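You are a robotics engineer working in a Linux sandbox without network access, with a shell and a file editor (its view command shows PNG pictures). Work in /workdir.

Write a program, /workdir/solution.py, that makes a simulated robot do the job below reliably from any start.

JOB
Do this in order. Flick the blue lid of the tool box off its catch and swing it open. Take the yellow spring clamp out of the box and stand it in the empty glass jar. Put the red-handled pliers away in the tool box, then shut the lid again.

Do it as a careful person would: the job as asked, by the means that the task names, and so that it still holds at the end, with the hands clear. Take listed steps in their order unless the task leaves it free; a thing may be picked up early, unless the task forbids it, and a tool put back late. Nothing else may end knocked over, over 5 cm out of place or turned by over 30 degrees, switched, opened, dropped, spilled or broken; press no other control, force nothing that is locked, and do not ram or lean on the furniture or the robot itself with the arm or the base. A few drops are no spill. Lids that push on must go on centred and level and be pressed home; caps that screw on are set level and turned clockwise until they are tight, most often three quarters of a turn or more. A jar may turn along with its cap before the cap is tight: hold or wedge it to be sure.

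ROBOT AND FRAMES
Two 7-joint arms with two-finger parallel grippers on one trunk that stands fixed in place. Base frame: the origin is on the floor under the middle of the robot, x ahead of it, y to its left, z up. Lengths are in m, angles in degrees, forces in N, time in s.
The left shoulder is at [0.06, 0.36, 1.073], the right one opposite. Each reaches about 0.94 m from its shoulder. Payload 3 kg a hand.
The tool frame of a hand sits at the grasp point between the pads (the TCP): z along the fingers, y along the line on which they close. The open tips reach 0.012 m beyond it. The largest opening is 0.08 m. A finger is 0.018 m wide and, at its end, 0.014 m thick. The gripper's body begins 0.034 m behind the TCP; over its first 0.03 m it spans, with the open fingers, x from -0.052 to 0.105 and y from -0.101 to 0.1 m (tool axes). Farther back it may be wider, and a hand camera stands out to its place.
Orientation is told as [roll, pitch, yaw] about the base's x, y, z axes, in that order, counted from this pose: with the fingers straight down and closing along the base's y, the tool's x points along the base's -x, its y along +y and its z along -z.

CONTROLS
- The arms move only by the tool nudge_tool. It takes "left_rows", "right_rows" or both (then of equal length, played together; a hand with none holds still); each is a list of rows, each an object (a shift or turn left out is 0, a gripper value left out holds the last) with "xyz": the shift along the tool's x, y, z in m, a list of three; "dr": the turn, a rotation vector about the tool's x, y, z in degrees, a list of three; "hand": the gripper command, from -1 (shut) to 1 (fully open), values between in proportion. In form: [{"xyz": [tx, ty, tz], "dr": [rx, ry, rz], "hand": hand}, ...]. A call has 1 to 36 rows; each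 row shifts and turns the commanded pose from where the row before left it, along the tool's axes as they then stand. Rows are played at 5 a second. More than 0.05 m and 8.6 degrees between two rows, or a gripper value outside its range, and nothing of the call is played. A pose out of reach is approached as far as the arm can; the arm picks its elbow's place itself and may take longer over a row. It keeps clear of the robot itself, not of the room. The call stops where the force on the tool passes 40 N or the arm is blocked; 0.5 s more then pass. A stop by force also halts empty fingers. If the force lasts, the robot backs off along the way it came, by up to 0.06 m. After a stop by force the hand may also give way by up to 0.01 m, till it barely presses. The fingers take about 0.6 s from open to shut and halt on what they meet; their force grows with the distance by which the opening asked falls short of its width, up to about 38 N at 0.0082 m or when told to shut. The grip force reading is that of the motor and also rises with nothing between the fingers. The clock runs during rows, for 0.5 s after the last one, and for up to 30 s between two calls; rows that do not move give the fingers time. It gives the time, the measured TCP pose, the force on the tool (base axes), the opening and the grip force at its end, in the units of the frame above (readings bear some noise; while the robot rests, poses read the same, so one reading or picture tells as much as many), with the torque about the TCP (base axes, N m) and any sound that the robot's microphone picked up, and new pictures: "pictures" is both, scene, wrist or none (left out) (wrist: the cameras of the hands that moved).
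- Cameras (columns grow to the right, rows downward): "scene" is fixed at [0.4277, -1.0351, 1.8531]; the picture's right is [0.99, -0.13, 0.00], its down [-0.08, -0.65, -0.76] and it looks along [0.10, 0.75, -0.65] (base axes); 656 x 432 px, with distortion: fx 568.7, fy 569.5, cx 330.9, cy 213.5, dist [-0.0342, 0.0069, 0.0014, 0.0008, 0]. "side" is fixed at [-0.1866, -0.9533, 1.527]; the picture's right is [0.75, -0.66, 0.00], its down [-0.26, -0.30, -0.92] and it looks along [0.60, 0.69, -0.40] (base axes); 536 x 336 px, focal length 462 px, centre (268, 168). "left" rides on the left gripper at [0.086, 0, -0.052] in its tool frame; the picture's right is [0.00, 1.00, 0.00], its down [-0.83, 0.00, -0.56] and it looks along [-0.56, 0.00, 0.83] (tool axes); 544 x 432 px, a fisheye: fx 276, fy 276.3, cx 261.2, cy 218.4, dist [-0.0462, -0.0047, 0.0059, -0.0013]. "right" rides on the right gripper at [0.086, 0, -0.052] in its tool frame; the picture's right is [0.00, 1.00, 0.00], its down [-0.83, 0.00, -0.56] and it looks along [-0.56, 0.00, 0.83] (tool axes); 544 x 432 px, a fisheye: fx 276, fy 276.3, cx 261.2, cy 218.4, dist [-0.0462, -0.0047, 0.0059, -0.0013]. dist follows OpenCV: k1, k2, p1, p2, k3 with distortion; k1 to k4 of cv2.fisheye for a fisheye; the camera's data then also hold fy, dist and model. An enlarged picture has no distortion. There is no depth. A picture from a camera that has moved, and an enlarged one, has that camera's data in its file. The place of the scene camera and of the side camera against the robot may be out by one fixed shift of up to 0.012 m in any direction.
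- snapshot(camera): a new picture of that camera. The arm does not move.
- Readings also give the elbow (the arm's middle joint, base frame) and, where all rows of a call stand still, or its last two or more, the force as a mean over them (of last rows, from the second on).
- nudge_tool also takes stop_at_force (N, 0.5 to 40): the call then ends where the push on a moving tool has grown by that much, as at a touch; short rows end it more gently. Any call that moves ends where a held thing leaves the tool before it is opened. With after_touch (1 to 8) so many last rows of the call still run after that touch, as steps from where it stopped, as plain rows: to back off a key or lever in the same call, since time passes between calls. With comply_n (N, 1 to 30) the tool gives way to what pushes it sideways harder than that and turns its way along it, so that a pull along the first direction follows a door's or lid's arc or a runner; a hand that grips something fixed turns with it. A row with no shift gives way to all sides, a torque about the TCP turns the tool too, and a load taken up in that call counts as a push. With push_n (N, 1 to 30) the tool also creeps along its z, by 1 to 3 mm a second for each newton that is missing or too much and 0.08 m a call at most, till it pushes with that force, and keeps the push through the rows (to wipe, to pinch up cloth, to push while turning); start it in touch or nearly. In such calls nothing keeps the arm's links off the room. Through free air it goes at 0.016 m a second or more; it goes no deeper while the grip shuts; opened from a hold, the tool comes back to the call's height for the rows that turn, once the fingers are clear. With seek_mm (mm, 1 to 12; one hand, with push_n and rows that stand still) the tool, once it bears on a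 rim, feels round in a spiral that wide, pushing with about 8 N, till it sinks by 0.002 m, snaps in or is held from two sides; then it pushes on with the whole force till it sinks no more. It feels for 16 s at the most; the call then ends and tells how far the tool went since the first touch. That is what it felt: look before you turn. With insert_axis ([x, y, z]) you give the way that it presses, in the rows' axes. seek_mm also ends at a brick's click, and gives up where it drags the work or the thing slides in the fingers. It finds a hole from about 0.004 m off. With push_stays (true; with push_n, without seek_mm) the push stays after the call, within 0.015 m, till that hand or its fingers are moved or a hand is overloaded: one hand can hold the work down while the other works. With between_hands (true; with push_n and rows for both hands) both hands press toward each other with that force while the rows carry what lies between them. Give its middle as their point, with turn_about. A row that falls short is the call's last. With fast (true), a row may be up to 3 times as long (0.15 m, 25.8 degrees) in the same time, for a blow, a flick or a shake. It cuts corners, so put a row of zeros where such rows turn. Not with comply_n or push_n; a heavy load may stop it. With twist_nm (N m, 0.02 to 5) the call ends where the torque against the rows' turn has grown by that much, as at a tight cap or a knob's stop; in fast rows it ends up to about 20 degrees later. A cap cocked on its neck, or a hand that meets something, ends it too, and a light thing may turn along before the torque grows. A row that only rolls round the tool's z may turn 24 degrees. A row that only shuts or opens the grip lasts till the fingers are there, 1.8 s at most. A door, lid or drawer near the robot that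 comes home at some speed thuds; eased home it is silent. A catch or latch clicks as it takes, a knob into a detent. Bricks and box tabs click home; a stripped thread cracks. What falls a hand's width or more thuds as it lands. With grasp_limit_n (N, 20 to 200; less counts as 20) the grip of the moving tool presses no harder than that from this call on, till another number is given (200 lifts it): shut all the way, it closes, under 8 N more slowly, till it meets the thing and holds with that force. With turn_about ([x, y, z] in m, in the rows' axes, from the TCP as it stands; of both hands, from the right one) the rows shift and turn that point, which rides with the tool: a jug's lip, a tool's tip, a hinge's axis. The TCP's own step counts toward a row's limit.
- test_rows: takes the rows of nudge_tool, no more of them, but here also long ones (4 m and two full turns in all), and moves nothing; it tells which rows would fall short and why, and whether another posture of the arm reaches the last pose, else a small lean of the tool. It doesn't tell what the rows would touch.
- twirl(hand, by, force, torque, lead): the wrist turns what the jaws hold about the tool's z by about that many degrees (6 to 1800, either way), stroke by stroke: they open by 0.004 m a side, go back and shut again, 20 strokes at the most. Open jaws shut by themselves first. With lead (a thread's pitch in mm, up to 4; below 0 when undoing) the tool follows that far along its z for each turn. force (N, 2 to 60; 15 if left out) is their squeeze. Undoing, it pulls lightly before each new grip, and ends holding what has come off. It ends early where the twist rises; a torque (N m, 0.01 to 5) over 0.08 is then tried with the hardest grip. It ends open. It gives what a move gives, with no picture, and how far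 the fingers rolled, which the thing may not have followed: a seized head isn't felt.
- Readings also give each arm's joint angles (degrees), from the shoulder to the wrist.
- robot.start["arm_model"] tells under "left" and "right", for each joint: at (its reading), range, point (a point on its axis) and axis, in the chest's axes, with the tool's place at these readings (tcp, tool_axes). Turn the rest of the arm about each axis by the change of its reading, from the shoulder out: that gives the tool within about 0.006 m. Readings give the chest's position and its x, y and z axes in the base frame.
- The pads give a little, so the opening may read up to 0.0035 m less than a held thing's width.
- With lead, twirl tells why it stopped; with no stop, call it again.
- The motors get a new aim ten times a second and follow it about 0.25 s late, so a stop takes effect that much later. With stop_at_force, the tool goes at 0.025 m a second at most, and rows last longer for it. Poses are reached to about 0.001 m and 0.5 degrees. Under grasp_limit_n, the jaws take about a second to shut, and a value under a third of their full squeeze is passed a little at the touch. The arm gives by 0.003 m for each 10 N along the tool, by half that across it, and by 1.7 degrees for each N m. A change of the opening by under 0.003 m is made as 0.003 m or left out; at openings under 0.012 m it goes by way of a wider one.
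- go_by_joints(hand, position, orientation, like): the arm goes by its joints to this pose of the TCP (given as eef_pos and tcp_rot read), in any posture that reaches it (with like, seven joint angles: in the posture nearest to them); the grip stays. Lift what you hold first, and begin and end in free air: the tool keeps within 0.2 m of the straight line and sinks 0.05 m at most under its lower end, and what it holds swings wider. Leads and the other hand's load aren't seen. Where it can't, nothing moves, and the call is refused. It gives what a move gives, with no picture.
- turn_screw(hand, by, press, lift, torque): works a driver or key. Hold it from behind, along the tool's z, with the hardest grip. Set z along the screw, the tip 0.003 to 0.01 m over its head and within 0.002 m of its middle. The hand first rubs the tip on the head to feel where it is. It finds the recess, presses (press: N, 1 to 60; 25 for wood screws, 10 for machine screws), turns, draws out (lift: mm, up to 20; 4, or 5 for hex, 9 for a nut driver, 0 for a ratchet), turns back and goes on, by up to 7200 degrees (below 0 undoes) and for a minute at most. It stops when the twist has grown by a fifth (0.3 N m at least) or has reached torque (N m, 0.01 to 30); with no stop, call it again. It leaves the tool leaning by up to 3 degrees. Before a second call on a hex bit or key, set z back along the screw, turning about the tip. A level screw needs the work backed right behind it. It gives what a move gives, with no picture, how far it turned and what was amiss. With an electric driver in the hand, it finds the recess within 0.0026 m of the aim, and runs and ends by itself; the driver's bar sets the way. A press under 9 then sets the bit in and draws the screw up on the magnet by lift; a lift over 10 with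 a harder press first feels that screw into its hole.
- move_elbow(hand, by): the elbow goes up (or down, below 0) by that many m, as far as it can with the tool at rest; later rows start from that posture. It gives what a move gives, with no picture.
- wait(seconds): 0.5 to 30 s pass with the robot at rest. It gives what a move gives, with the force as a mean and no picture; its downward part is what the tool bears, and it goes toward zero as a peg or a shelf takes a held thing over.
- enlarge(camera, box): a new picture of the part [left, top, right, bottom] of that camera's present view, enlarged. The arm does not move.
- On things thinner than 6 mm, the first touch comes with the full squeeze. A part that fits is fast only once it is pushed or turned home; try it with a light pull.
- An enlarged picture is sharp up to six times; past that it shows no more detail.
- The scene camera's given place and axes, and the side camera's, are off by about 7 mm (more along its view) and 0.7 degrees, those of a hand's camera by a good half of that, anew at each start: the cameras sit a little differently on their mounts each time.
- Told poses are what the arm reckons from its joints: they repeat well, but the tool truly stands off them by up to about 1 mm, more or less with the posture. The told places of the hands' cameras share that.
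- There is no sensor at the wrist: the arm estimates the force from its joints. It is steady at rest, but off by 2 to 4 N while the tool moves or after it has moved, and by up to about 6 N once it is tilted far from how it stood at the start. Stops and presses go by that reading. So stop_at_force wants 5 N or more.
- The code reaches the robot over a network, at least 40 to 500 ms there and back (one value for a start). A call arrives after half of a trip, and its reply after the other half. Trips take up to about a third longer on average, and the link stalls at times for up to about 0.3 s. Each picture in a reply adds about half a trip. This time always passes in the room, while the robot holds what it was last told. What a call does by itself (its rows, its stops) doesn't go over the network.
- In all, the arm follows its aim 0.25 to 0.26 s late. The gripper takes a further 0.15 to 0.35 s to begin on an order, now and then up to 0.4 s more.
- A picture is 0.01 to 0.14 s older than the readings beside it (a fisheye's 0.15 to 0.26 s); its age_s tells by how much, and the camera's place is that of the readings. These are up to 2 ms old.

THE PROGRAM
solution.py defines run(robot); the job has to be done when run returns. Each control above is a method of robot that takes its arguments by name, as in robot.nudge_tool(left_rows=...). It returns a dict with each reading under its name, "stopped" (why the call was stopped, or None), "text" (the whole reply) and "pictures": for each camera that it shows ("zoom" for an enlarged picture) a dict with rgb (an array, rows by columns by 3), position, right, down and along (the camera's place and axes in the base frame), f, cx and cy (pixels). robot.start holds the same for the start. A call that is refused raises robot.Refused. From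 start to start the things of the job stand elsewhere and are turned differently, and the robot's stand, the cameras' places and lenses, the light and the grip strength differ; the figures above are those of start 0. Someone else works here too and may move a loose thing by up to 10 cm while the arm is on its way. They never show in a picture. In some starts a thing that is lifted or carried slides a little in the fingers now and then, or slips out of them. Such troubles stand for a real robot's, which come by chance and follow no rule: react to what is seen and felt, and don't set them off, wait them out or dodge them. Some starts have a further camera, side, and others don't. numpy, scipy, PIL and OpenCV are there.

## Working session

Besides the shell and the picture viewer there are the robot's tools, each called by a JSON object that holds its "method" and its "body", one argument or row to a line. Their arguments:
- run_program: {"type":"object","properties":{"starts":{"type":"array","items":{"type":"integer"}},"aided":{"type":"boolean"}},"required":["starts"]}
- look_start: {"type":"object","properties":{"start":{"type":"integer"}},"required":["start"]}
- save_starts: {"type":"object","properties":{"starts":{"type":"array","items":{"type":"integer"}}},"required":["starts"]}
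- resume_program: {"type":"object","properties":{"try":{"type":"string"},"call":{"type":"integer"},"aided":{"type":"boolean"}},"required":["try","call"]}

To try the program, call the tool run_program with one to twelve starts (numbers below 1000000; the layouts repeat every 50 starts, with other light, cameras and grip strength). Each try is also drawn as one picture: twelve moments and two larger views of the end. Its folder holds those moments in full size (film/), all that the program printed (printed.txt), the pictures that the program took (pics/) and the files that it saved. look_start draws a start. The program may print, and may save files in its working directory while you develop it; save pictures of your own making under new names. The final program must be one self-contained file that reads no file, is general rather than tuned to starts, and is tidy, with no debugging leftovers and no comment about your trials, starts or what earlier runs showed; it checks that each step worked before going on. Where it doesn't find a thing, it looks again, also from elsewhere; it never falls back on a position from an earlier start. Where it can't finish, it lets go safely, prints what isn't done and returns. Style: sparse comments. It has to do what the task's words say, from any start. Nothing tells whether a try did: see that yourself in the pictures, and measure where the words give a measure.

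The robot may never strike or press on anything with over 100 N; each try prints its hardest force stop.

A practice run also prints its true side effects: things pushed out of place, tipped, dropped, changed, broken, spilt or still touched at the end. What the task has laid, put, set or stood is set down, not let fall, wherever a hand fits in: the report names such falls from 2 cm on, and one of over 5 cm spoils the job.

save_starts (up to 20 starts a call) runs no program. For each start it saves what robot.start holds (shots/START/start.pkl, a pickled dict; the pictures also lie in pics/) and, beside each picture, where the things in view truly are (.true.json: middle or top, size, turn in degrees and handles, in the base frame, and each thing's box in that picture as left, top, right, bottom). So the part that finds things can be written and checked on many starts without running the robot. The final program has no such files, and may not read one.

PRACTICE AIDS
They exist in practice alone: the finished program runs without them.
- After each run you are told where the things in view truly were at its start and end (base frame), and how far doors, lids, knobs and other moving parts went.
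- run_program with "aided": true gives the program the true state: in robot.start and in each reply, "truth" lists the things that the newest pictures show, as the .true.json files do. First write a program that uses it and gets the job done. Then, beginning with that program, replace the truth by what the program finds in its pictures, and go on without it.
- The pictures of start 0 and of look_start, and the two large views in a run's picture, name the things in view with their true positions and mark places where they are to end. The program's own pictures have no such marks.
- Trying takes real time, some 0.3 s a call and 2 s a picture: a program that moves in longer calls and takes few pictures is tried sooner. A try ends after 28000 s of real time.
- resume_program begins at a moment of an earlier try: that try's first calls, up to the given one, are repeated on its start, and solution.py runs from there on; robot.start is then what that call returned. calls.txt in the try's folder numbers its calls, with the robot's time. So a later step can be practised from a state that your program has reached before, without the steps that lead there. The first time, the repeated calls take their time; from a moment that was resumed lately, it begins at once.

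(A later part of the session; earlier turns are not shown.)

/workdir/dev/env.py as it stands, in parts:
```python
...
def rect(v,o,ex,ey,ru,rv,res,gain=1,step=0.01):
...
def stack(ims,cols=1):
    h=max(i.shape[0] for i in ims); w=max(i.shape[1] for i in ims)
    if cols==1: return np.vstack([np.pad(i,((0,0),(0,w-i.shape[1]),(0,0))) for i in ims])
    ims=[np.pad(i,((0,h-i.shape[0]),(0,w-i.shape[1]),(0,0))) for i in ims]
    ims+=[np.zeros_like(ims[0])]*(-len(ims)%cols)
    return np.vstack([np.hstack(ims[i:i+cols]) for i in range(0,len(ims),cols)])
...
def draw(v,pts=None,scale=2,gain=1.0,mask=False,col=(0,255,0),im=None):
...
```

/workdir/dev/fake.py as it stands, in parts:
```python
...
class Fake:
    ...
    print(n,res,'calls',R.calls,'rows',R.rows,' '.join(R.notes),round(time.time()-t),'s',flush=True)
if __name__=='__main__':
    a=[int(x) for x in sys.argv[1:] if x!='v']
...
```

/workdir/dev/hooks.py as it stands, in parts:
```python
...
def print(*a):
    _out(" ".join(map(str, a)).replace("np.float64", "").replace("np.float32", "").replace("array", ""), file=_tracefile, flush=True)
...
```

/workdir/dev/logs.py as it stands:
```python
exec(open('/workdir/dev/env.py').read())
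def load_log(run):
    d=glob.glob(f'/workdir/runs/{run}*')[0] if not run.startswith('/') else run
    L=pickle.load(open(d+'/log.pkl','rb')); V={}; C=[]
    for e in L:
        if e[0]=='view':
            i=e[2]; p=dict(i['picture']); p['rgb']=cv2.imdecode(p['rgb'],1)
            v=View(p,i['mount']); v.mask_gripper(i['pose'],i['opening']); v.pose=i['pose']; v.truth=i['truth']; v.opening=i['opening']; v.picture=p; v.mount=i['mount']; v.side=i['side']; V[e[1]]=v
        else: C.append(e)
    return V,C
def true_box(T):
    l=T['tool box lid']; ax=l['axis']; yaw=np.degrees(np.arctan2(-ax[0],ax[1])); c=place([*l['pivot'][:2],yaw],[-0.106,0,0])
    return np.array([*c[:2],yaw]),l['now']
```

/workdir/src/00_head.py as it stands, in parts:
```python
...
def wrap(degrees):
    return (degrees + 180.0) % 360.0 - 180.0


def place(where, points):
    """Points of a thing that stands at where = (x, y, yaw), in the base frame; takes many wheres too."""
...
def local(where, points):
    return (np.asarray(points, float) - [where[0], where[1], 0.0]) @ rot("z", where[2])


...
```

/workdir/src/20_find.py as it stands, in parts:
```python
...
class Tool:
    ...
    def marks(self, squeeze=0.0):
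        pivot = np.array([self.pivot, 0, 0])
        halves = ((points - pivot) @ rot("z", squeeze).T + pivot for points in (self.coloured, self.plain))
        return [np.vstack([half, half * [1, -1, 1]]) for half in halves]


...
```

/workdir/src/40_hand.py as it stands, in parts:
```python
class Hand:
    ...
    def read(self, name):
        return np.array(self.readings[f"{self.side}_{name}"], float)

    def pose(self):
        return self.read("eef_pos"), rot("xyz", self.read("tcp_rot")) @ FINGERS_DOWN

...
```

```bash
cd /workdir && cat > /tmp/t.py <<'E'
exec(open('/workdir/dev/logs.py').read())
ims=[]
for run,tag in [('022_start0',15),('023_start3',15),('023_start22',15)]:
    V,C=load_log(run); v=V[tag]
    w=[o for n,t,a,o in C if t==tag and n=='find_lying'][0][0]
    ims.append(rect(v,[*w[:2],0.829],rot('z',w[2])@[1,0,0],rot('z',w[2])@[0,1,0],(-0.085,0.125),(0.04,-0.04),0.00032,1.3))
ims2=[]
for run,tag,lean in [('022_start0',16,0),('023_start3',16,10),('023_start22',16,0)]:
    V,C=load_log(run); v=V[tag]
    g=[a for n,t,a,o in C if t==tag and n=='find_held'][0]; pose,seat=g[1],g[2]
    col,pl=PLIERS.marks()
    f=lambda P:pose[0]+(seat[0]+P@seat[1].T)@pose[1].T
    im=draw(v,f(col),scale=1.2); im=draw(v,f(pl),scale=1.2,im=im,col=(255,255,0)); ims2.append(im)
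cv2.imwrite('/tmp/a.png',stack([np.hstack(ims),np.hstack(ims2)]))
E
python /tmp/t.py
```

```text
(no output)
```

View /tmp/a.png

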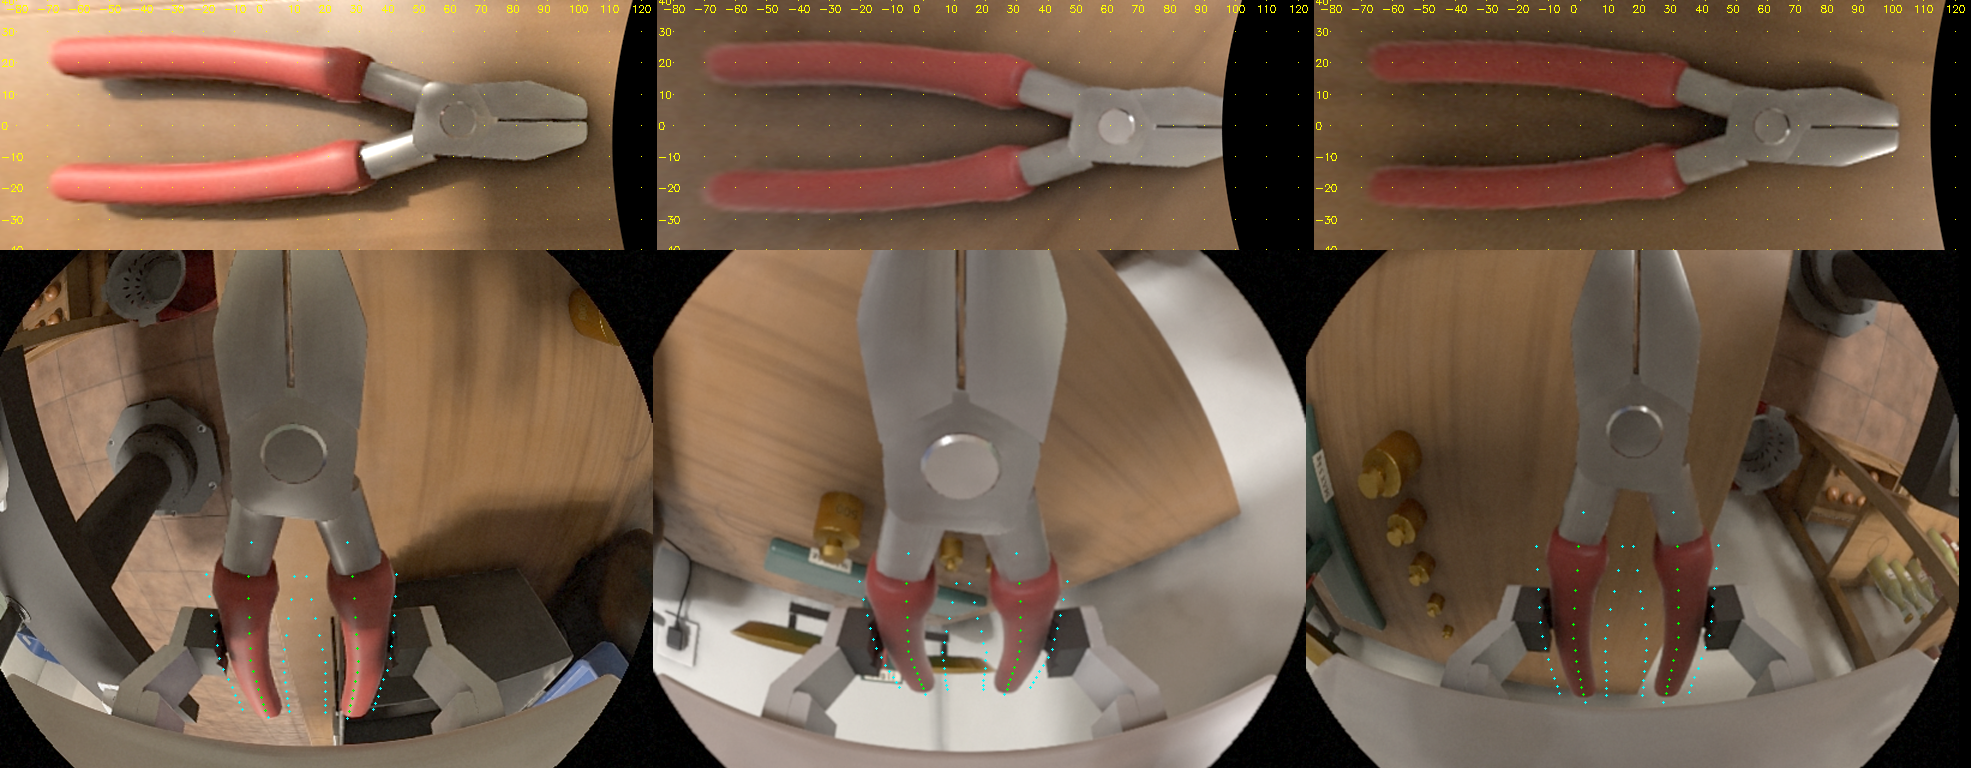

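```bash
cd /workdir && cat > /tmp/t.py <<'E'
exec(open('/workdir/dev/fake.py').read().split("if __name__")[0])
im=np.full((900,1500,3),255,np.uint8)
def px(p): return (int(750-p[1]*1000),int(450-p[0]*1500*1))
def px(p): return (int(200+(0.7-p[1])*2200),int(420-p[0]*2200))
for b in FURNITURE+BOX_WALLS+COUNTER:
    cv2.rectangle(im,px((b[0],b[2])),px((b[1],b[3])),(0,0,0) if b[4]<0.9 else (200,200,200),1)
for n in range(50):
    R=Fake(n,False); l=local(R.box,[*R.pl[:2],0]); h=wrap(R.pl[2]-R.box[2]); w=[l[0],l[1],h]
    pts=place(w,[[0.103,0,0],[0.047,0,0],[-0.068,0.025,0],[0.047,0,0],[-0.068,-0.025,0]])
    cv2.polylines(im,[np.array([px(p) for p in pts])],False,(0,0,255),1); cv2.putText(im,str(n),px(pts[0]),0,0.45,(255,0,0))
    if l[1]<0.32: print(n,l[:2].round(3),round(h),'nearest',(pts[:,1].min()-0.197).round(3))
cv2.imwrite('/tmp/a.png',im[:,:1500])
E
python /tmp/t.py
```

```text
2 [-0.055  0.274] 169 nearest 0.04
7 [-0.043  0.306] 49 nearest 0.041
10 [-0.042  0.287] 20 nearest 0.043
12 [-0.013  0.263] -173 nearest 0.049
19 [-0.044  0.269] 1 nearest 0.046
27 [-0.136  0.309] 93 nearest 0.042
38 [-0.16   0.316] 88 nearest 0.05
45 [-0.049  0.249] -171 nearest 0.035
```

View /tmp/a.png

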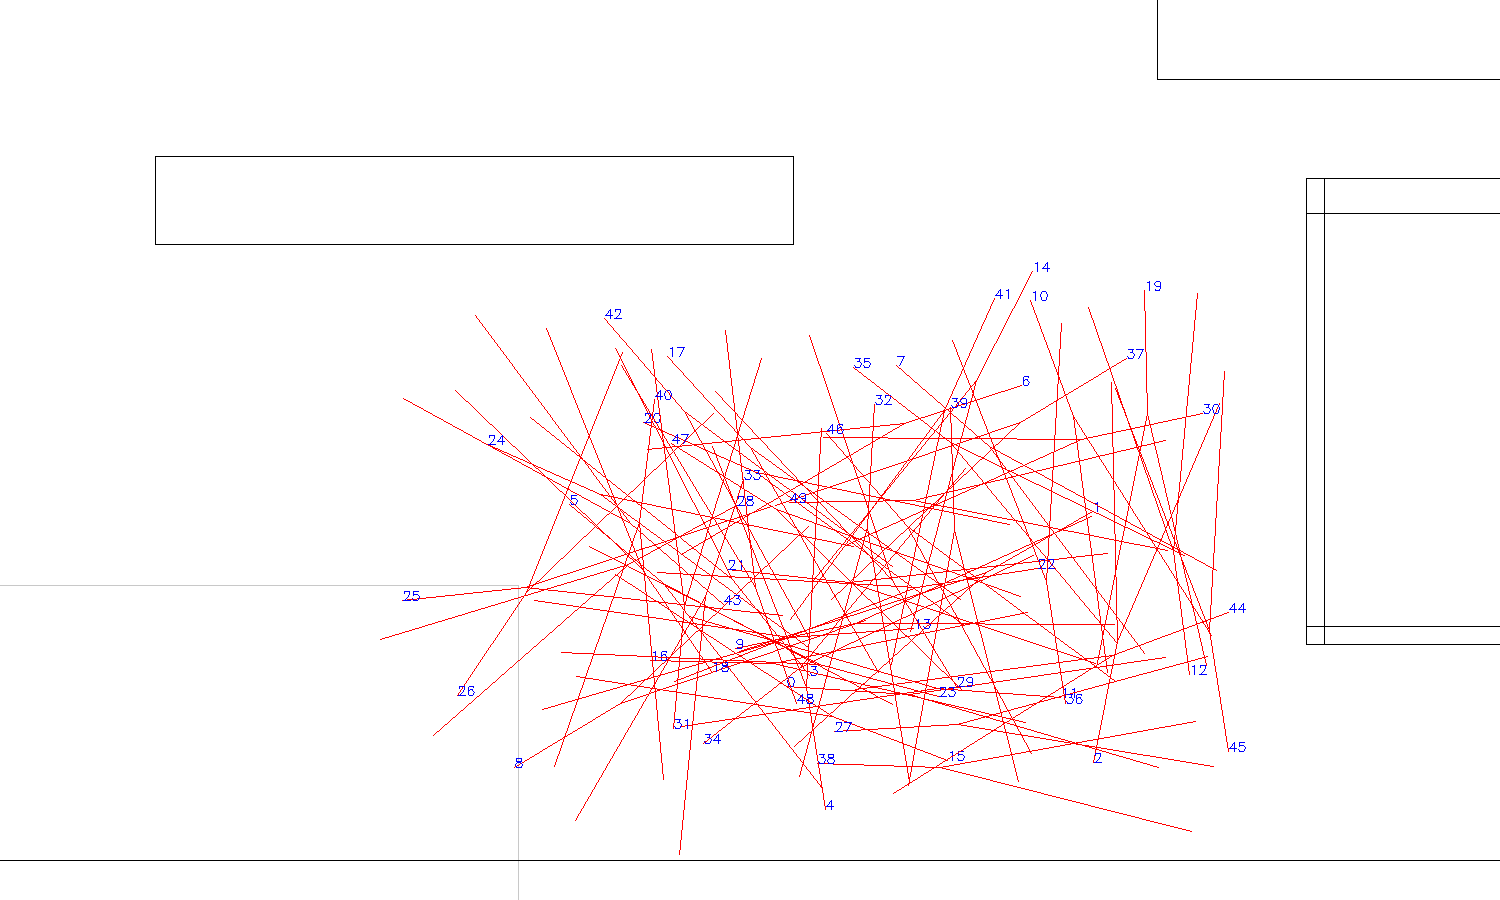

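```bash
cd /workdir && ls && wc -l src/*.py dev/*.py && cat src/00_head.py src/10_view.py
```

```text
dev
pics
runs
shots
solution.py
src
start0
   89 src/00_head.py
  161 src/10_view.py
  193 src/20_find.py
   89 src/30_arm.py
  100 src/40_hand.py
  147 src/50_plan.py
  462 src/60_job.py
   53 dev/base0.py
   17 dev/calib.py
   56 dev/cam.py
   20 dev/e1.py
   24 dev/e10.py
   27 dev/e11.py
   20 dev/e12.py
   17 dev/e13.py
   25 dev/e14.py
   21 dev/e15.py
   19 dev/e16.py
   18 dev/e2.py
   16 dev/e3.py
   17 dev/e4.py
   11 dev/e5.py
   24 dev/e6.py
   23 dev/e7.py
   18 dev/e8.py
   25 dev/e9.py
   46 dev/env.py
   98 dev/fake.py
   77 dev/hooks.py
   26 dev/kin.py
    7 dev/lay.py
   13 dev/logs.py
   12 dev/mont.py
    8 dev/summ.py
   16 dev/x1.py
 1995 total
"""Open the tool box, stand its spring clamp in the jar, put the pliers in the box and shut it."""
import itertools
import warnings
from dataclasses import dataclass

import cv2
import numpy as np
from scipy.spatial.distance import cdist
from scipy.spatial.transform import Rotation

warnings.filterwarnings("ignore", message="Gimbal lock")

HANDS = ("right", "left")
UP = np.array([0.0, 0.0, 1.0])
FINGERS_DOWN = np.diag([-1.0, 1.0, -1.0])
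FULL_OPENING = 0.08
TABLE_Z = 0.82


class Trouble(Exception):
    """A step that could not be done."""


class OutOfReach(Trouble):
    """No arm can go the way asked."""


# ---------------------------------------------------------------- geometry

def rot(axis, degrees):
    return Rotation.from_euler(axis, degrees, degrees=True).as_matrix()


def rotvec(degrees):
    return Rotation.from_rotvec(degrees, degrees=True).as_matrix()


def turn_between(a, b):
    return Rotation.from_matrix(a.T @ b).as_rotvec(degrees=True)


def unit(v):
    return v / np.maximum(np.linalg.norm(v, axis=-1, keepdims=True), 1e-12)


def wrap(degrees):
    return (degrees + 180.0) % 360.0 - 180.0


def place(where, points):
    """Points of a thing that stands at where = (x, y, yaw), in the base frame; takes many wheres too."""
    where, points = np.asarray(where, float), np.asarray(points, float)
    x, y, yaw = (where[..., k].reshape(where.shape[:-1] + (1,) * (points.ndim - 1)) for k in range(3))
    cos, sin = np.cos(np.radians(yaw)), np.sin(np.radians(yaw))
    ahead, left, up = np.moveaxis(points, -1, 0)
    return np.stack(np.broadcast_arrays(x + cos * ahead - sin * left, y + sin * ahead + cos * left, up), -1)


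def local(where, points):
    return (np.asarray(points, float) - [where[0], where[1], 0.0]) @ rot("z", where[2])


def pose_at(where, point, axes):
    return place(where, point), rot("z", where[2]) @ axes


def shifted(pose, by):
    return pose[0] + by, pose[1]


def fill_in(poses, step, turn):
    """The way through the poses in small steps, less the first pose."""
    way = []
    for (start, before), (end, after) in itertools.pairwise(poses):
        swing = turn_between(before, after)
        count = int(max(np.linalg.norm(end - start) / step, np.linalg.norm(swing) / turn)) + 1
        way += [(start + (end - start) * k / count, before @ rotvec(swing * k / count)) for k in range(1, count + 1)]
    return way


def lattice(*axes):
    return np.stack(np.meshgrid(*axes, indexing="ij"), -1).reshape(-1, len(axes))


def span(half, step):
    count = int(round(half / step))
    return np.arange(-count, count + 1) * step


# ---------------------------------------------------------------- pictures

class View:
    """A picture with its lens; mount corrects the camera's told place (shift, turn in its axes)."""

    def __init__(self, picture, mount=np.zeros(6)):
        self.rgb = np.asarray(picture["rgb"])
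        u, _, v = np.linalg.svd(np.array([picture[k] for k in ("right", "down", "along")], float))
        self.position = np.array(picture["position"], float) + mount[:3] @ (u @ v)
        self.axes = rotvec(mount[3:]).T @ (u @ v)
        self.focal = np.array([picture["f"], picture.get("fy", picture["f"])], float)
        self.centre = np.array([picture["cx"], picture["cy"]], float)
        self.dist = np.array(picture.get("dist", np.zeros(5)), float)
        self.fisheye = picture.get("model") == "fisheye"
        self.log = np.log(cv2.GaussianBlur(self.rgb.astype(np.float32), (0, 0), 0.8) + 8)
        self.open = np.zeros(self.rgb.shape[:2], np.float32)
        self.open[3:-3, 3:-3] = 1
        if self.fisheye:
            rows, columns = np.indices(self.open.shape)
            self.open *= np.hypot(columns - self.centre[0], rows - self.centre[1]) < 0.96 * self.focal[0]

    def mask_gripper(self, pose, opening):
        def outline(points):
            return self.project(pose[0] + np.array(points) @ pose[1].T).round().astype(np.int32)

        for side in (-1, 1):
            tip = lattice([-0.01, 0.01], side * (opening / 2 + np.array([-0.002, 0.016])), [0.013, -0.005])
            root = lattice([-0.011, 0.011], side * (opening / 2 + np.array([0.005, 0.029])), [-0.02, -0.034])
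            cv2.fillConvexPoly(self.open, cv2.convexHull(outline(np.vstack([tip, root]))), 0)
        body = outline(lattice([0.022], span(0.1, 0.01), [-0.034]))
        cv2.fillPoly(self.open, [np.vstack([body, [[body[-1, 0], 2000], [body[0, 0], 2000]]]).astype(np.int32)], 0)

    def pixels(self, rays):
        k = self.dist
        if self.fisheye:
            side = np.hypot(rays[..., 0], rays[..., 1]) + 1e-12
            angle = np.arctan2(side, rays[..., 2])
            a2 = angle * angle
            scale = angle * (1 + a2 * (k[0] + a2 * (k[1] + a2 * (k[2] + a2 * k[3])))) / side
            return rays[..., :2] * scale[..., None] * self.focal + self.centre
        flat = rays[..., :2] / np.maximum(rays[..., 2:], 1e-3)
        r2 = np.minimum((flat * flat).sum(-1, keepdims=True), 2.0)
        return flat * (1 + r2 * (k[0] + r2 * k[1])) * self.focal + self.centre

    def project(self, points):
        return self.pixels((np.asarray(points, float) - self.position) @ self.axes.T)

    def shows(self, uv):
        return sample(self.open, uv) > 0.5

    def contrast(self, red, green, blue):
        return self.log @ np.array([red, green, blue], np.float32)


def sample(image, uv):
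    flat = np.ascontiguousarray(uv, np.float32).reshape(-1, 2)
    padded = np.pad(flat, ((0, -len(flat) % 256), (0, 0))).reshape(-1, 256, 2)
    values = cv2.remap(image, padded, None, cv2.INTER_LINEAR)
    return values.ravel()[:len(flat)].reshape(uv.shape[:-1])


def best_fit(score, trials, steps, rounds=4):
    """The best of the trials, refined on ever finer lattices, and its score."""
    for k in range(rounds + 1):
        values = np.concatenate([score(part) for part in np.array_split(trials, len(trials) // 4000 + 1)])
        best = trials[values.argmax()]
        trials = best + lattice(*[span(2, 1) * step / 2 ** (k + 1) for step in steps])
    return best, values.max()


def edge(start, end, high_side, count):
    """Points along an edge, each with a neighbour along it and one on its high side."""
    start, end = np.array(start, float), np.array(end, float)
    points = start + np.outer((np.arange(count) + 0.5) / count, end - start)
    return np.stack([points, points + 0.001 * unit(end - start), points + 0.001 * np.array(high_side)], 1)


def both_sides(*edges):
    edges = np.concatenate(edges)
    return np.concatenate([edges, edges * [1, -1, 1]])


def edge_normals(uv):
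    along = unit(uv[..., 1, :] - uv[..., 0, :])
    normal = np.stack([-along[..., 1], along[..., 0]], -1)
    return normal * np.sign(((uv[..., 2, :] - uv[..., 0, :]) * normal).sum(-1, keepdims=True))


def edge_steps(image, uv, reach):
    normal = edge_normals(uv)
    return sample(image, uv[..., 0, :] + reach * normal) - sample(image, uv[..., 0, :] - reach * normal)


def fit_edges(image, pixels_of, guess, sigma, reaches, least, usable=None, either=False, ridge=False):
    """Adjusts the parameters till the edges lie on steps (or ridges) of the image.

    Returns them with the share of the usable edge points that agree."""
    x, sigma = np.array(guess, float), np.array(sigma, float)
    agree = 0.0
    for reach in reaches:
        uv = pixels_of(x)
        at, normal = uv[:, 0], edge_normals(uv)
        ok = np.ones(len(at), bool) if usable is None else usable(at)
        if ok.sum() < 10:
            return x, 0.0
        offsets = span(reach + 2.5, 0.5)
        profile = sample(image, at[:, None] + offsets[:, None] * normal[:, None])
        if ridge:
            answer = profile[:, 5:-5] - (profile[:, :-10] + profile[:, 10:]) / 2
        else:
            answer = profile[:, 8:-2] - profile[:, 2:-8]
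        answer = np.where(np.reshape(either, (-1, 1)), np.abs(answer), answer)
        offsets = offsets[5:-5]
        best = (answer * np.exp(-0.5 * (offsets / reach) ** 2))[:, 1:-1].argmax(1) + 1
        before, peak, after = (answer[np.arange(len(at)), best + d] for d in (-1, 0, 1))
        miss = offsets[best] + np.clip(0.25 * (after - before) / np.maximum(2 * peak - before - after, 1e-6), -1, 1)
        trust = ok * np.clip(peak / least - 0.5, 0, 1)
        slope = np.stack([((pixels_of(x + 0.01 * d)[:, 0] - at) * normal).sum(-1) * 100 for d in np.diag(sigma)], 1)
        step = np.zeros(len(x))
        for scale in (reach, reach / 2, max(reach / 4, 0.7), max(reach / 4, 0.7)):
            weight = trust / (1 + ((miss - slope @ step) / scale) ** 2) ** 2 / 2
            step = np.linalg.solve(slope.T * weight @ slope + np.eye(len(x)),
                                   slope.T @ (weight * miss) - (x - guess) / sigma)
        x += step * sigma
        agree = ((np.abs(miss - slope @ step) < 1.5) & (trust > 0.3)).sum() / ok.sum()
    return x, agree


# ---------------------------------------------------------------- hand cameras

CAMERA_PLACE = np.array([0.0864, 0.0, -0.0517])
CAMERA_AXES = np.array([[0.0, 1.0, 0.0], [-0.827, 0.0, -0.5622], [-0.5622, 0.0, 0.827]])


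def finger_edges(opening):
    """Edges of the fingers in the tool frame, and which of them may be lighter on either side."""
    y = opening / 2
    pad = both_sides(edge([0.0088, y + 0.0092, -0.004], [0.0088, y + 0.0092, 0.0098], [0, 1, 0], 14),
                     edge([0.0075, y + 0.008, -0.0046], [-0.008, y + 0.008, -0.0046], [0, 1, 0], 12))
    rim = both_sides(edge([0.0088, y + 0.0144, -0.004], [0.0088, y + 0.0144, 0.0098], [0, 1, 0], 6),
                     edge([0.0088, y + 0.001, 0.0108], [0.0088, y + 0.0135, 0.0108], [0, 0, 1], 8),
                     edge([-0.0088, y + 0.001, -0.0046], [-0.0088, y + 0.007, -0.0046], [0, 0, 1], 4),
                     edge([0.0088, y + 0.0166, -0.0062], [0.0088, y + 0.0258, -0.0195], [0, 1, 0], 6))
    return np.concatenate([pad, rim]), np.arange(len(pad) + len(rim)) >= len(pad)


def find_mount(picture, opening):
    """How a hand camera sits off its told place, from where it sees its own fingers."""
    view = View(picture)
    grey = view.contrast(1 / 3, 1 / 3, 1 / 3)
    edges, either = finger_edges(opening)
    rays = (edges - CAMERA_PLACE) @ CAMERA_AXES.T
    shifts = lattice(span(0.0091, 0.0007), span(0.0091, 0.0007), span(0.013, 0.001))
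    steps = edge_steps(grey, view.pixels(rays[::2] - shifts[:, None, None]), 2.0)
    score = np.clip(np.where(either[::2], np.abs(steps), steps), -0.3, 0.3).mean(1)
    guess = np.append(shifts[score.argmax()], 0.0)
    x, agree = fit_edges(grey, lambda x: view.pixels((rays - x[:3]) @ rot("z", x[3])), guess,
                         [0.003, 0.003, 0.003, 0.4], (4, 3, 2, 2), 0.08, either=either)
    return np.array([*x[:3], 0.0, 0.0, x[3]]), agree
```

```bash
cd /workdir && cat src/20_find.py
```

```text
# ---------------------------------------------------------------- the box
# Its frame: x from the catch to the hinge, origin on the floor under its middle.

HINGE = np.array([0.106, 0.0, 0.944])
TAB = np.array([-0.213, 0.0, 0.006])
BOX_FLOOR, BOX_RIM, WIDE_OPEN = 0.824, 0.943, 105.0
BLUE, RED, YELLOW, GREEN = (-1, 0, 1), (1, -2, 1), (-1, 2, -1), (-1, 1, 0)

PLATE_EDGES = both_sides(edge([-0.2147, 0.0925, 0.004], [-0.2147, 0.0925, 0.019], [0, -1, 0], 6),
                         edge([-0.2147, 0.130, 0.004], [-0.2147, 0.130, 0.019], [0, 1, 0], 6),
                         edge([-0.2147, 0.097, 0.0232], [-0.2147, 0.127, 0.0232], [0, 0, 1], 8))
SEAM_EDGES = both_sides(edge([-0.2095, 0.04, 0.0005], [-0.2095, 0.086, 0.0005], [0, 0, 1], 6),
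                        edge([-0.2095, 0.145, 0.0005], [-0.2095, 0.18, 0.0005], [0, 0, 1], 4))
SKIRT_EDGES = both_sides(edge([-0.19, 0.197, 0], [-0.02, 0.197, 0], [0, -1, 0], 8))
RIM_EDGES = both_sides(edge([-0.085, 0.196, BOX_RIM], [0.085, 0.196, BOX_RIM], [0, -1, 0], 12),
                       edge([-0.1005, 0.0, BOX_RIM], [-0.1005, 0.08, BOX_RIM], [1, 0, 0], 8),
                       edge([-0.1005, 0.15, BOX_RIM], [-0.1005, 0.18, BOX_RIM], [1, 0, 0], 4))
NO_EDGES = np.zeros((0, 3, 3))
FROM_FRONT = (NO_EDGES, np.concatenate([PLATE_EDGES, SEAM_EDGES]))
FROM_ABOVE = (RIM_EDGES, SKIRT_EDGES)
OVER_OPEN_LID = (NO_EDGES, np.concatenate([PLATE_EDGES, SKIRT_EDGES]))


def on_lid(points, angle):
    return HINGE + np.asarray(points) @ rot("y", angle).T


def find_shut_box(views):
    """Roughly where the box stands, from the blue of its lid."""
    inner = lattice(span(0.088, 0.022), span(0.18, 0.03), [0.975])
    inner = inner[(np.abs(inner[:, :2]) > [0.08, 0.17]).any(1)]
    outer = inner * [0.116 / 0.088, 0.21 / 0.18, 1]
    masks = [cv2.GaussianBlur(np.clip(view.contrast(*BLUE) * 3, 0, 1), (0, 0), 1.5) for view in views]

    def score(trials):
        total = 0
        for view, mask in zip(views, masks):
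            uv_in, uv_out = view.project(place(trials, inner)), view.project(place(trials, outer))
            total = total + ((sample(mask, uv_in) - sample(mask, uv_out)) * view.shows(uv_in)).mean(1)
        return total / len(views)

    trials = lattice(0.55 + span(0.35, 0.025), span(0.8, 0.025), span(90, 15))
    trials = trials[np.abs(np.degrees(np.arctan2(trials[:, 1], trials[:, 0])) - trials[:, 2]) < 45]
    return best_fit(score, trials, [0.025, 0.025, 15])


def fit_box(view, where, angle, edges, reach):
    """The box's place and its lid's angle, and how well the picture agrees."""
    image = view.contrast(*BLUE)
    smooth = cv2.GaussianBlur(image, (0, 0), 2)

    def points(lid_angle):
        return np.concatenate([edges[0], on_lid(edges[1], lid_angle)])

    def score(trials):
        uv = view.project(place(trials, points(angle)))
        return (np.clip(edge_steps(smooth, uv, 4.0), -0.4, 0.4) * view.shows(uv[..., 0, :])).mean(1)

    step = 0.004 if reach < 0.05 else 0.006
    trials = where + lattice(span(reach, step), span(reach, step), span(4 + 80 * reach, 2))
    rough, _ = best_fit(score, trials, [step, step, 2], 1)
    x, agree = fit_edges(image, lambda x: view.project(place(x[:3], points(x[3]))), [*rough, angle],
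                         [0.01, 0.01, 3, 0.4 if len(edges[0]) else 3], (12, 8, 5, 3, 3), 0.15, view.shows)
    return x[:3], x[3], agree


# ---------------------------------------------------------------- the jar

JAR_RIM, JAR_FLOOR = 0.932, 0.828


def ring(radius, z, count):
    turn = np.linspace(0, 2 * np.pi, count, endpoint=False)
    return np.stack([radius * np.cos(turn), radius * np.sin(turn), np.full(count, z)], -1)


def find_jar(view, trials, step):
    """The best of these places for the jar, from the green rings at its neck and foot."""
    green = view.contrast(*GREEN)
    size = 0.003 * view.focal[0] / np.linalg.norm([*trials.mean(0), JAR_RIM] - view.position)
    ridges = np.clip(cv2.GaussianBlur(green, (0, 0), max(0.4 * size, 0.5)) - cv2.GaussianBlur(green, (0, 0), 2 * size), -0.15, 0.15)
    rings = np.vstack([ring(0.032, 0.931, 36), ring(0.0335, 0.922, 24), ring(0.039, 0.824, 24)])

    def score(trials):
        uv = view.project(rings + np.pad(trials, ((0, 0), (0, 1)))[:, None])
        shown = view.shows(uv)
        return (sample(ridges, uv) * shown).sum(1) / np.maximum(shown.sum(1), 30)

    return best_fit(score, trials, [step, step], 3)


# ---------------------------------------------------------------- the pliers and the clamp
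# Their frames: x toward the jaws, origin where the fingers take them.

@dataclass
class Tool:
    """How a tool looks: points on its coloured parts and plain ones beside them, for one of its halves."""
    name: str
    colour: tuple
    coloured: np.ndarray
    plain: np.ndarray
    pivot: float
    squeezed: float
    thickness: float
    balls: list

    def marks(self, squeeze=0.0):
        pivot = np.array([self.pivot, 0, 0])
        halves = ((points - pivot) @ rot("z", squeeze).T + pivot for points in (self.coloured, self.plain))
        return [np.vstack([half, half * [1, -1, 1]]) for half in halves]


def stripe(path, count, aside=(0.0,)):
    x = np.linspace(path[0][0], path[-1][0], count)
    y = np.interp(x, *np.transpose(path))
    return np.vstack([np.stack([x, y + shift, 0 * x], -1) for shift in aside])


HANDLE = [(-0.066, 0.02), (-0.015, 0.019), (0.029, 0.013)]
SLEEVE, PAD = [(-0.038, 0.0395), (0.004, 0.0345)], [(0.091, 0.004), (0.105, 0.004)]
PLIERS = Tool("pliers", RED, stripe(HANDLE, 12),
              np.vstack([stripe(HANDLE, 12, (-0.0115, 0.0115)), [[-0.077, 0.02, 0], [0.04, 0.011, 0]] * 3]),
              pivot=0.063, squeezed=0.0, thickness=0.016,
              balls=[[0.096, 0, 0, 0.008], [0.06, 0, 0, 0.012], [-0.064, 0.02, 0, 0.008], [-0.064, -0.02, 0, 0.008]])
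CLAMP = Tool("clamp", YELLOW, np.vstack([stripe(SLEEVE, 6), stripe(PAD, 4)]),
             np.vstack([stripe(SLEEVE, 6, (-0.009, 0.009)), stripe(PAD, 4, (0.008,)),
                        [[0.112, 0.004, 0], [0.083, 0.004, 0], [0.012, 0.034, 0]] * 2]),
             pivot=0.042, squeezed=4.3, thickness=0.023,
             balls=[[0.098, 0, 0, 0.012], [0.07, 0.016, 0, 0.012], [0.07, -0.016, 0, 0.012]])
CLAMP_TIP = np.array([0.108, 0.0, 0.0])
STANDING = np.array([[0.0, 0.0, -1.0], [0.0, -1.0, 0.0], [-1.0, 0.0, 0.0]])


def colour_mask(view, colour, distance):
    blur = max(0.0012 * view.focal[0] / distance, 0.6)
    return cv2.GaussianBlur(np.clip((view.contrast(*colour) - 0.25) / 0.45, 0, 1), (0, 0), blur)


def mark_score(view, mask, coloured, plain):
    return sample(mask, view.project(coloured)).mean(-1) - sample(mask, view.project(plain)).mean(-1)


def find_lying(view, tool, floor, spots):
    """Where the tool lies flat on this floor over one of the spots, and how well it matches."""
    z = floor + 0.6 * tool.thickness
    mask = colour_mask(view, tool.colour, view.position[2] - z)
    coloured, plain = (points + z * UP for points in tool.marks())
    uv = view.project(np.column_stack([spots, np.full(len(spots), z)]))
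    hits = spots[(sample(mask, uv) > 0.4) & view.shows(uv)]
    if not len(hits):
        return None, 0.0
    yaws = np.arange(0, 360, 8.0)
    offsets = place(np.outer(yaws, UP), tool.coloured[::3])
    offsets[..., 2] = -yaws[:, None]
    trials = (np.pad(hits[::len(hits) // 300 + 1], ((0, 0), (0, 1)))[:, None, None] - offsets).reshape(-1, 3)
    return best_fit(lambda t: mark_score(view, mask, place(t, coloured), place(t, plain)), trials, [0.006, 0.006, 6])


def find_held(view, tool, pose, guess):
    """How the tool sits in the hand (its origin and axes in the tool frame), and how well it matches."""
    mask = colour_mask(view, tool.colour, 0.11)
    coloured, plain = tool.marks(tool.squeezed)

    def seats(trials):
        axes = Rotation.from_euler("YZ", trials[:, :2], degrees=True).as_matrix()
        return guess[0] + trials[:, 2:3] * (guess[1] @ axes)[..., 0] + trials[:, 3:] * (guess[1] @ axes)[..., 2], guess[1] @ axes

    def score(trials):
        origin, axes = seats(trials)
        origin, axes = pose[0] + origin @ pose[1].T, np.swapaxes(pose[1] @ axes, 1, 2)
        match = mark_score(view, mask, origin[:, None] + coloured @ axes, origin[:, None] + plain @ axes)
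        return match - 0.02 * (trials[:, 3] / 0.004) ** 2 - 0.01 * (trials[:, 2] / 0.01) ** 2

    best, match = best_fit(score, lattice(span(100, 4), span(9, 3), span(0.028, 0.004), span(0.004, 0.004)),
                           [4, 3, 0.004, 0.004])
    return tuple(part[0] for part in seats(best[None])), match


def standing_match(view, jar):
    """How well the picture shows the clamp standing jaws down in the jar."""
    mask = colour_mask(view, YELLOW, np.linalg.norm([*jar, JAR_RIM] - view.position))
    coloured, plain = ((points - CLAMP_TIP) @ STANDING.T for points in CLAMP.marks(2.0))

    def score(trials):
        turn = np.swapaxes(Rotation.from_euler("ZY", trials[:, :2], degrees=True).as_matrix(), 1, 2)
        neck = np.array([*jar, JAR_RIM])
        drop = np.outer(trials[:, 2] - JAR_RIM, UP)[:, None]
        return mark_score(view, mask, neck + (coloured + drop) @ turn, neck + (plain + drop) @ turn)

    best, match = best_fit(score, lattice(span(90, 10), span(16, 4), 0.842 + span(0.016, 0.004)), [10, 4, 0.004], 2)
    return match
```

```bash
cd /workdir && cat src/30_arm.py src/40_hand.py
```

```text
# ---------------------------------------------------------------- arms

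class Arm:
    """Kinematics of one arm, for many postures at a time, and balls that cover it."""

    def __init__(self, start, hand):
        model = start["arm_model"][hand]
        chest, origin = np.array(start["chest axes"], float).T, np.array(start["chest position"], float)
        self.zero = np.array(model["at"], float)
        self.low, self.high = np.array(model["range"], float).T
        self.points = np.array(model["point"]) @ chest.T + origin
        self.axes = unit(np.array(model["axis"]) @ chest.T)
        self.tcp = chest @ model["tcp"] + origin
        self.tool = chest @ np.array(model["tool_axes"]).T
        self.cross = np.cross(np.eye(3), self.axes[:, None])
        self.cover()

    def cover(self):
        shoulder, elbow, wrist = self.points[[1, 3, 5]]
        upper = self.axes[2] * np.sign(self.axes[2] @ (elbow - shoulder))
        fore = self.axes[4] * np.sign(self.axes[4] @ (wrist - elbow))
        finger = self.tool[:, 2]
        hub = self.tcp + finger * ((wrist - self.tcp) @ finger)
        bulge = unit(np.cross(hub - wrist, finger))
        balls = [(3, shoulder + 0.25 * upper, 0.068)]
        balls += [(4, elbow + d * self.axes[3], 0.064) for d in (-0.055, 0, 0.055)]
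        balls += [(5, wrist - d * fore + b * bulge, r) for d, b, r in (
            (0.29, 0, 0.064), (0.22, 0.005, 0.06), (0.16, 0.05, 0.05), (0.11, 0.085, 0.036),
            (0.06, 0.09, 0.038), (0, 0.08, 0.054), (0, 0.03, 0.055))]
        balls += [(6, wrist, 0.055)] + [(6, hub + d * finger, 0.052) for d in (-0.045, 0.01, 0.065)]
        self.link = np.array([b[0] for b in balls])
        self.centres = np.array([b[1] for b in balls])
        self.radii = np.array([b[2] for b in balls])

    def links(self, q):
        angle = np.radians(np.atleast_2d(q) - self.zero)[..., None, None]
        own = np.eye(3) + np.sin(angle) * self.cross + (1 - np.cos(angle)) * (self.cross @ self.cross)
        shift = self.points - np.einsum("nkij,kj->nki", own, self.points)
        turns, shifts = [np.tile(np.eye(3), (len(own), 1, 1))], [np.zeros((len(own), 3))]
        for k in range(7):
            shifts.append(shifts[-1] + np.einsum("nij,nj->ni", turns[-1], shift[:, k]))
            turns.append(turns[-1] @ own[:, k])
        return np.stack(turns, 1), np.stack(shifts, 1)

    def forward(self, q):
        """TCP places, tool axes and Jacobians (turns weighted as 0.25 m a radian)."""
        turns, shifts = self.links(q)
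        tcp = turns[:, 7] @ self.tcp + shifts[:, 7]
        points = np.einsum("nkij,kj->nki", turns[:, :7], self.points) + shifts[:, :7]
        axes = np.einsum("nkij,kj->nki", turns[:, :7], self.axes)
        jacobian = np.concatenate([np.cross(axes, tcp[:, None] - points), 0.25 * axes], -1)
        return tcp, turns[:, 7] @ self.tool, jacobian.transpose(0, 2, 1)

    def balls(self, q):
        turns, shifts = self.links(q)
        return (turns[:, self.link] @ self.centres[..., None])[..., 0] + shifts[:, self.link]

    def solve(self, position, axes, q, rounds):
        """Postures near q that reach the poses, and which of them got there."""
        q = np.atleast_2d(q).astype(float)
        for left in range(rounds, -1, -1):
            tcp, tool, jacobian = self.forward(q)
            turn = Rotation.from_matrix(axes @ tool.transpose(0, 2, 1)).as_rotvec()
            error = np.concatenate([position - tcp, 0.25 * turn], -1)
            size = np.linalg.norm(error, axis=1)
            if not left or size.max() < 1e-4:
                return q, size < 5e-4
            square = jacobian @ jacobian.transpose(0, 2, 1) + 1e-4 * np.eye(6)
            step = np.degrees(np.einsum("nik,ni->nk", jacobian, np.linalg.solve(square, error[..., None])[..., 0]))
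            step *= np.minimum(1, 20 / np.maximum(np.abs(step).max(1, keepdims=True), 1e-9))
            q = np.clip(q + step, self.low, self.high)

    def track(self, positions, axes, q):
        """Follows rows of poses (one row for each posture); gives the postures and which rows were kept to."""
        postures, kept = [], np.ones(len(q), bool)
        for k in range(positions.shape[1]):
            moved, there = self.solve(positions[:, k], axes[:, k], q, 5)
            kept &= there & (np.abs(moved - q).max(1) < 35)
            q = moved
            postures.append(q)
        return np.stack(postures, 1), kept

    def strain(self, q):
        """Grows near the joints' limits and near singular postures."""
        margin = np.minimum(q - self.low, self.high - q)
        weakest = np.linalg.svd(self.forward(q)[2], compute_uv=False)[:, -1]
        return (np.clip(1 - margin / 18, 0, 1) ** 2).sum(1) * 4 + np.clip(1 - weakest / 0.06, 0, 1) ** 2 * 4


class Hand:
    """One arm of the robot with its gripper and camera."""

    BODY = np.array([[0, y, z, 0.031] for y in span(0.072, 0.036) for z in (-0.064, -0.1)]
                    + [[-0.034, y, -0.075, 0.02] for y in span(0.035, 0.035)]
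                    + [[0.093, 0, -0.062, 0.018], [0.058, 0, -0.08, 0.012]])

    def __init__(self, robot, readings, side):
        self.robot, self.readings, self.side = robot, readings, side
        self.arm = Arm(readings, side)
        self.aim = self.pose()
        self.held = self.seat = None
        self.parked = False
        self.mount, _ = find_mount(readings["pictures"][side], self.opening())

    def read(self, name):
        return np.array(self.readings[f"{self.side}_{name}"], float)

    def pose(self):
        return self.read("eef_pos"), rot("xyz", self.read("tcp_rot")) @ FINGERS_DOWN

    def joints(self):
        return self.read("joint angles")

    def opening(self):
        return float(self.read("opening"))

    def grips_something(self):
        return self.opening() > 0.012 and self.read("finger_force") > 3

    def fingers(self, opening):
        """Balls that cover the fingers and what they hold."""
        balls = [[0, side * (opening / 2 + y), z, radius] for side in (-1, 1)
                 for y, z, radius in ((0.007, 0.002, 0.01), (0.017, -0.022, 0.012))]
        if self.held:
            balls += [[*(self.seat[0] + self.seat[1] @ ball[:3]), ball[3]] for ball in self.held.balls]
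        return np.array(balls)

    def view(self, picture):
        view = View(picture, self.mount)
        view.mask_gripper(self.pose(), self.opening())
        return view

    def look(self):
        reply = self.robot.snapshot(camera=self.side)
        return self.view(reply["pictures"][self.side])

    def play(self, rows, **options):
        reply = self.robot.nudge_tool(**{f"{self.side}_rows": rows}, **options)
        self.readings.update(reply)
        if reply["stopped"]:
            self.aim = self.pose()
        return reply["stopped"]

    def follow(self, poses, step=0.03, turn=7.0, **options):
        """Moves through the poses; gives why the arm stopped short, or None."""
        way = [self.aim] + fill_in([self.aim, *poses], step, turn)
        rows = [{"xyz": (before.T @ (end - start)).tolist(), "dr": turn_between(before, after).tolist()}
                for (start, before), (end, after) in itertools.pairwise(way)]
        for first in range(0, len(rows), 36):
            self.aim = way[min(first + 36, len(rows))]
            stopped = self.play(rows[first:first + 36], **options)
            if stopped:
                return stopped
        return None

    def move(self, *poses, step=0.03, turn=7.0):
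        """Moves through free air and makes sure of the last pose."""
        for _ in range(3):
            stopped = self.follow(poses, step, turn)
            if stopped:
                raise Trouble(f"the {self.side} arm {stopped}")
            position, axes = self.pose()
            miss = np.linalg.norm(position - poses[-1][0]) + 0.002 * np.linalg.norm(turn_between(axes, poses[-1][1]))
            if miss < 0.0035:
                return
            self.aim, poses = self.pose(), poses[-1:]
        if miss > 0.01:
            raise Trouble(f"the {self.side} arm fell short of its aim")

    def grip(self, opening):
        rows = [{"hand": opening / 0.04 - 1}] * 2
        if self.play(rows):
            self.play(rows)
        return self.opening()

    def go_by_joints(self, q, pose=None):
        position, axes = pose or (part[0] for part in self.arm.forward(q)[:2])
        angles = Rotation.from_matrix(axes @ FINGERS_DOWN).as_euler("xyz", degrees=True)
        try:
            reply = self.robot.go_by_joints(hand=self.side, position=position.tolist(),
                                            orientation=angles.tolist(), like=q.tolist())
        except self.robot.Refused as refusal:
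            raise Trouble(str(refusal)) from None
        self.readings.update(reply)
        self.aim = self.pose() if reply["stopped"] else (position, axes)
        if reply["stopped"]:
            raise Trouble(f"the {self.side} arm {reply['stopped']}")
```

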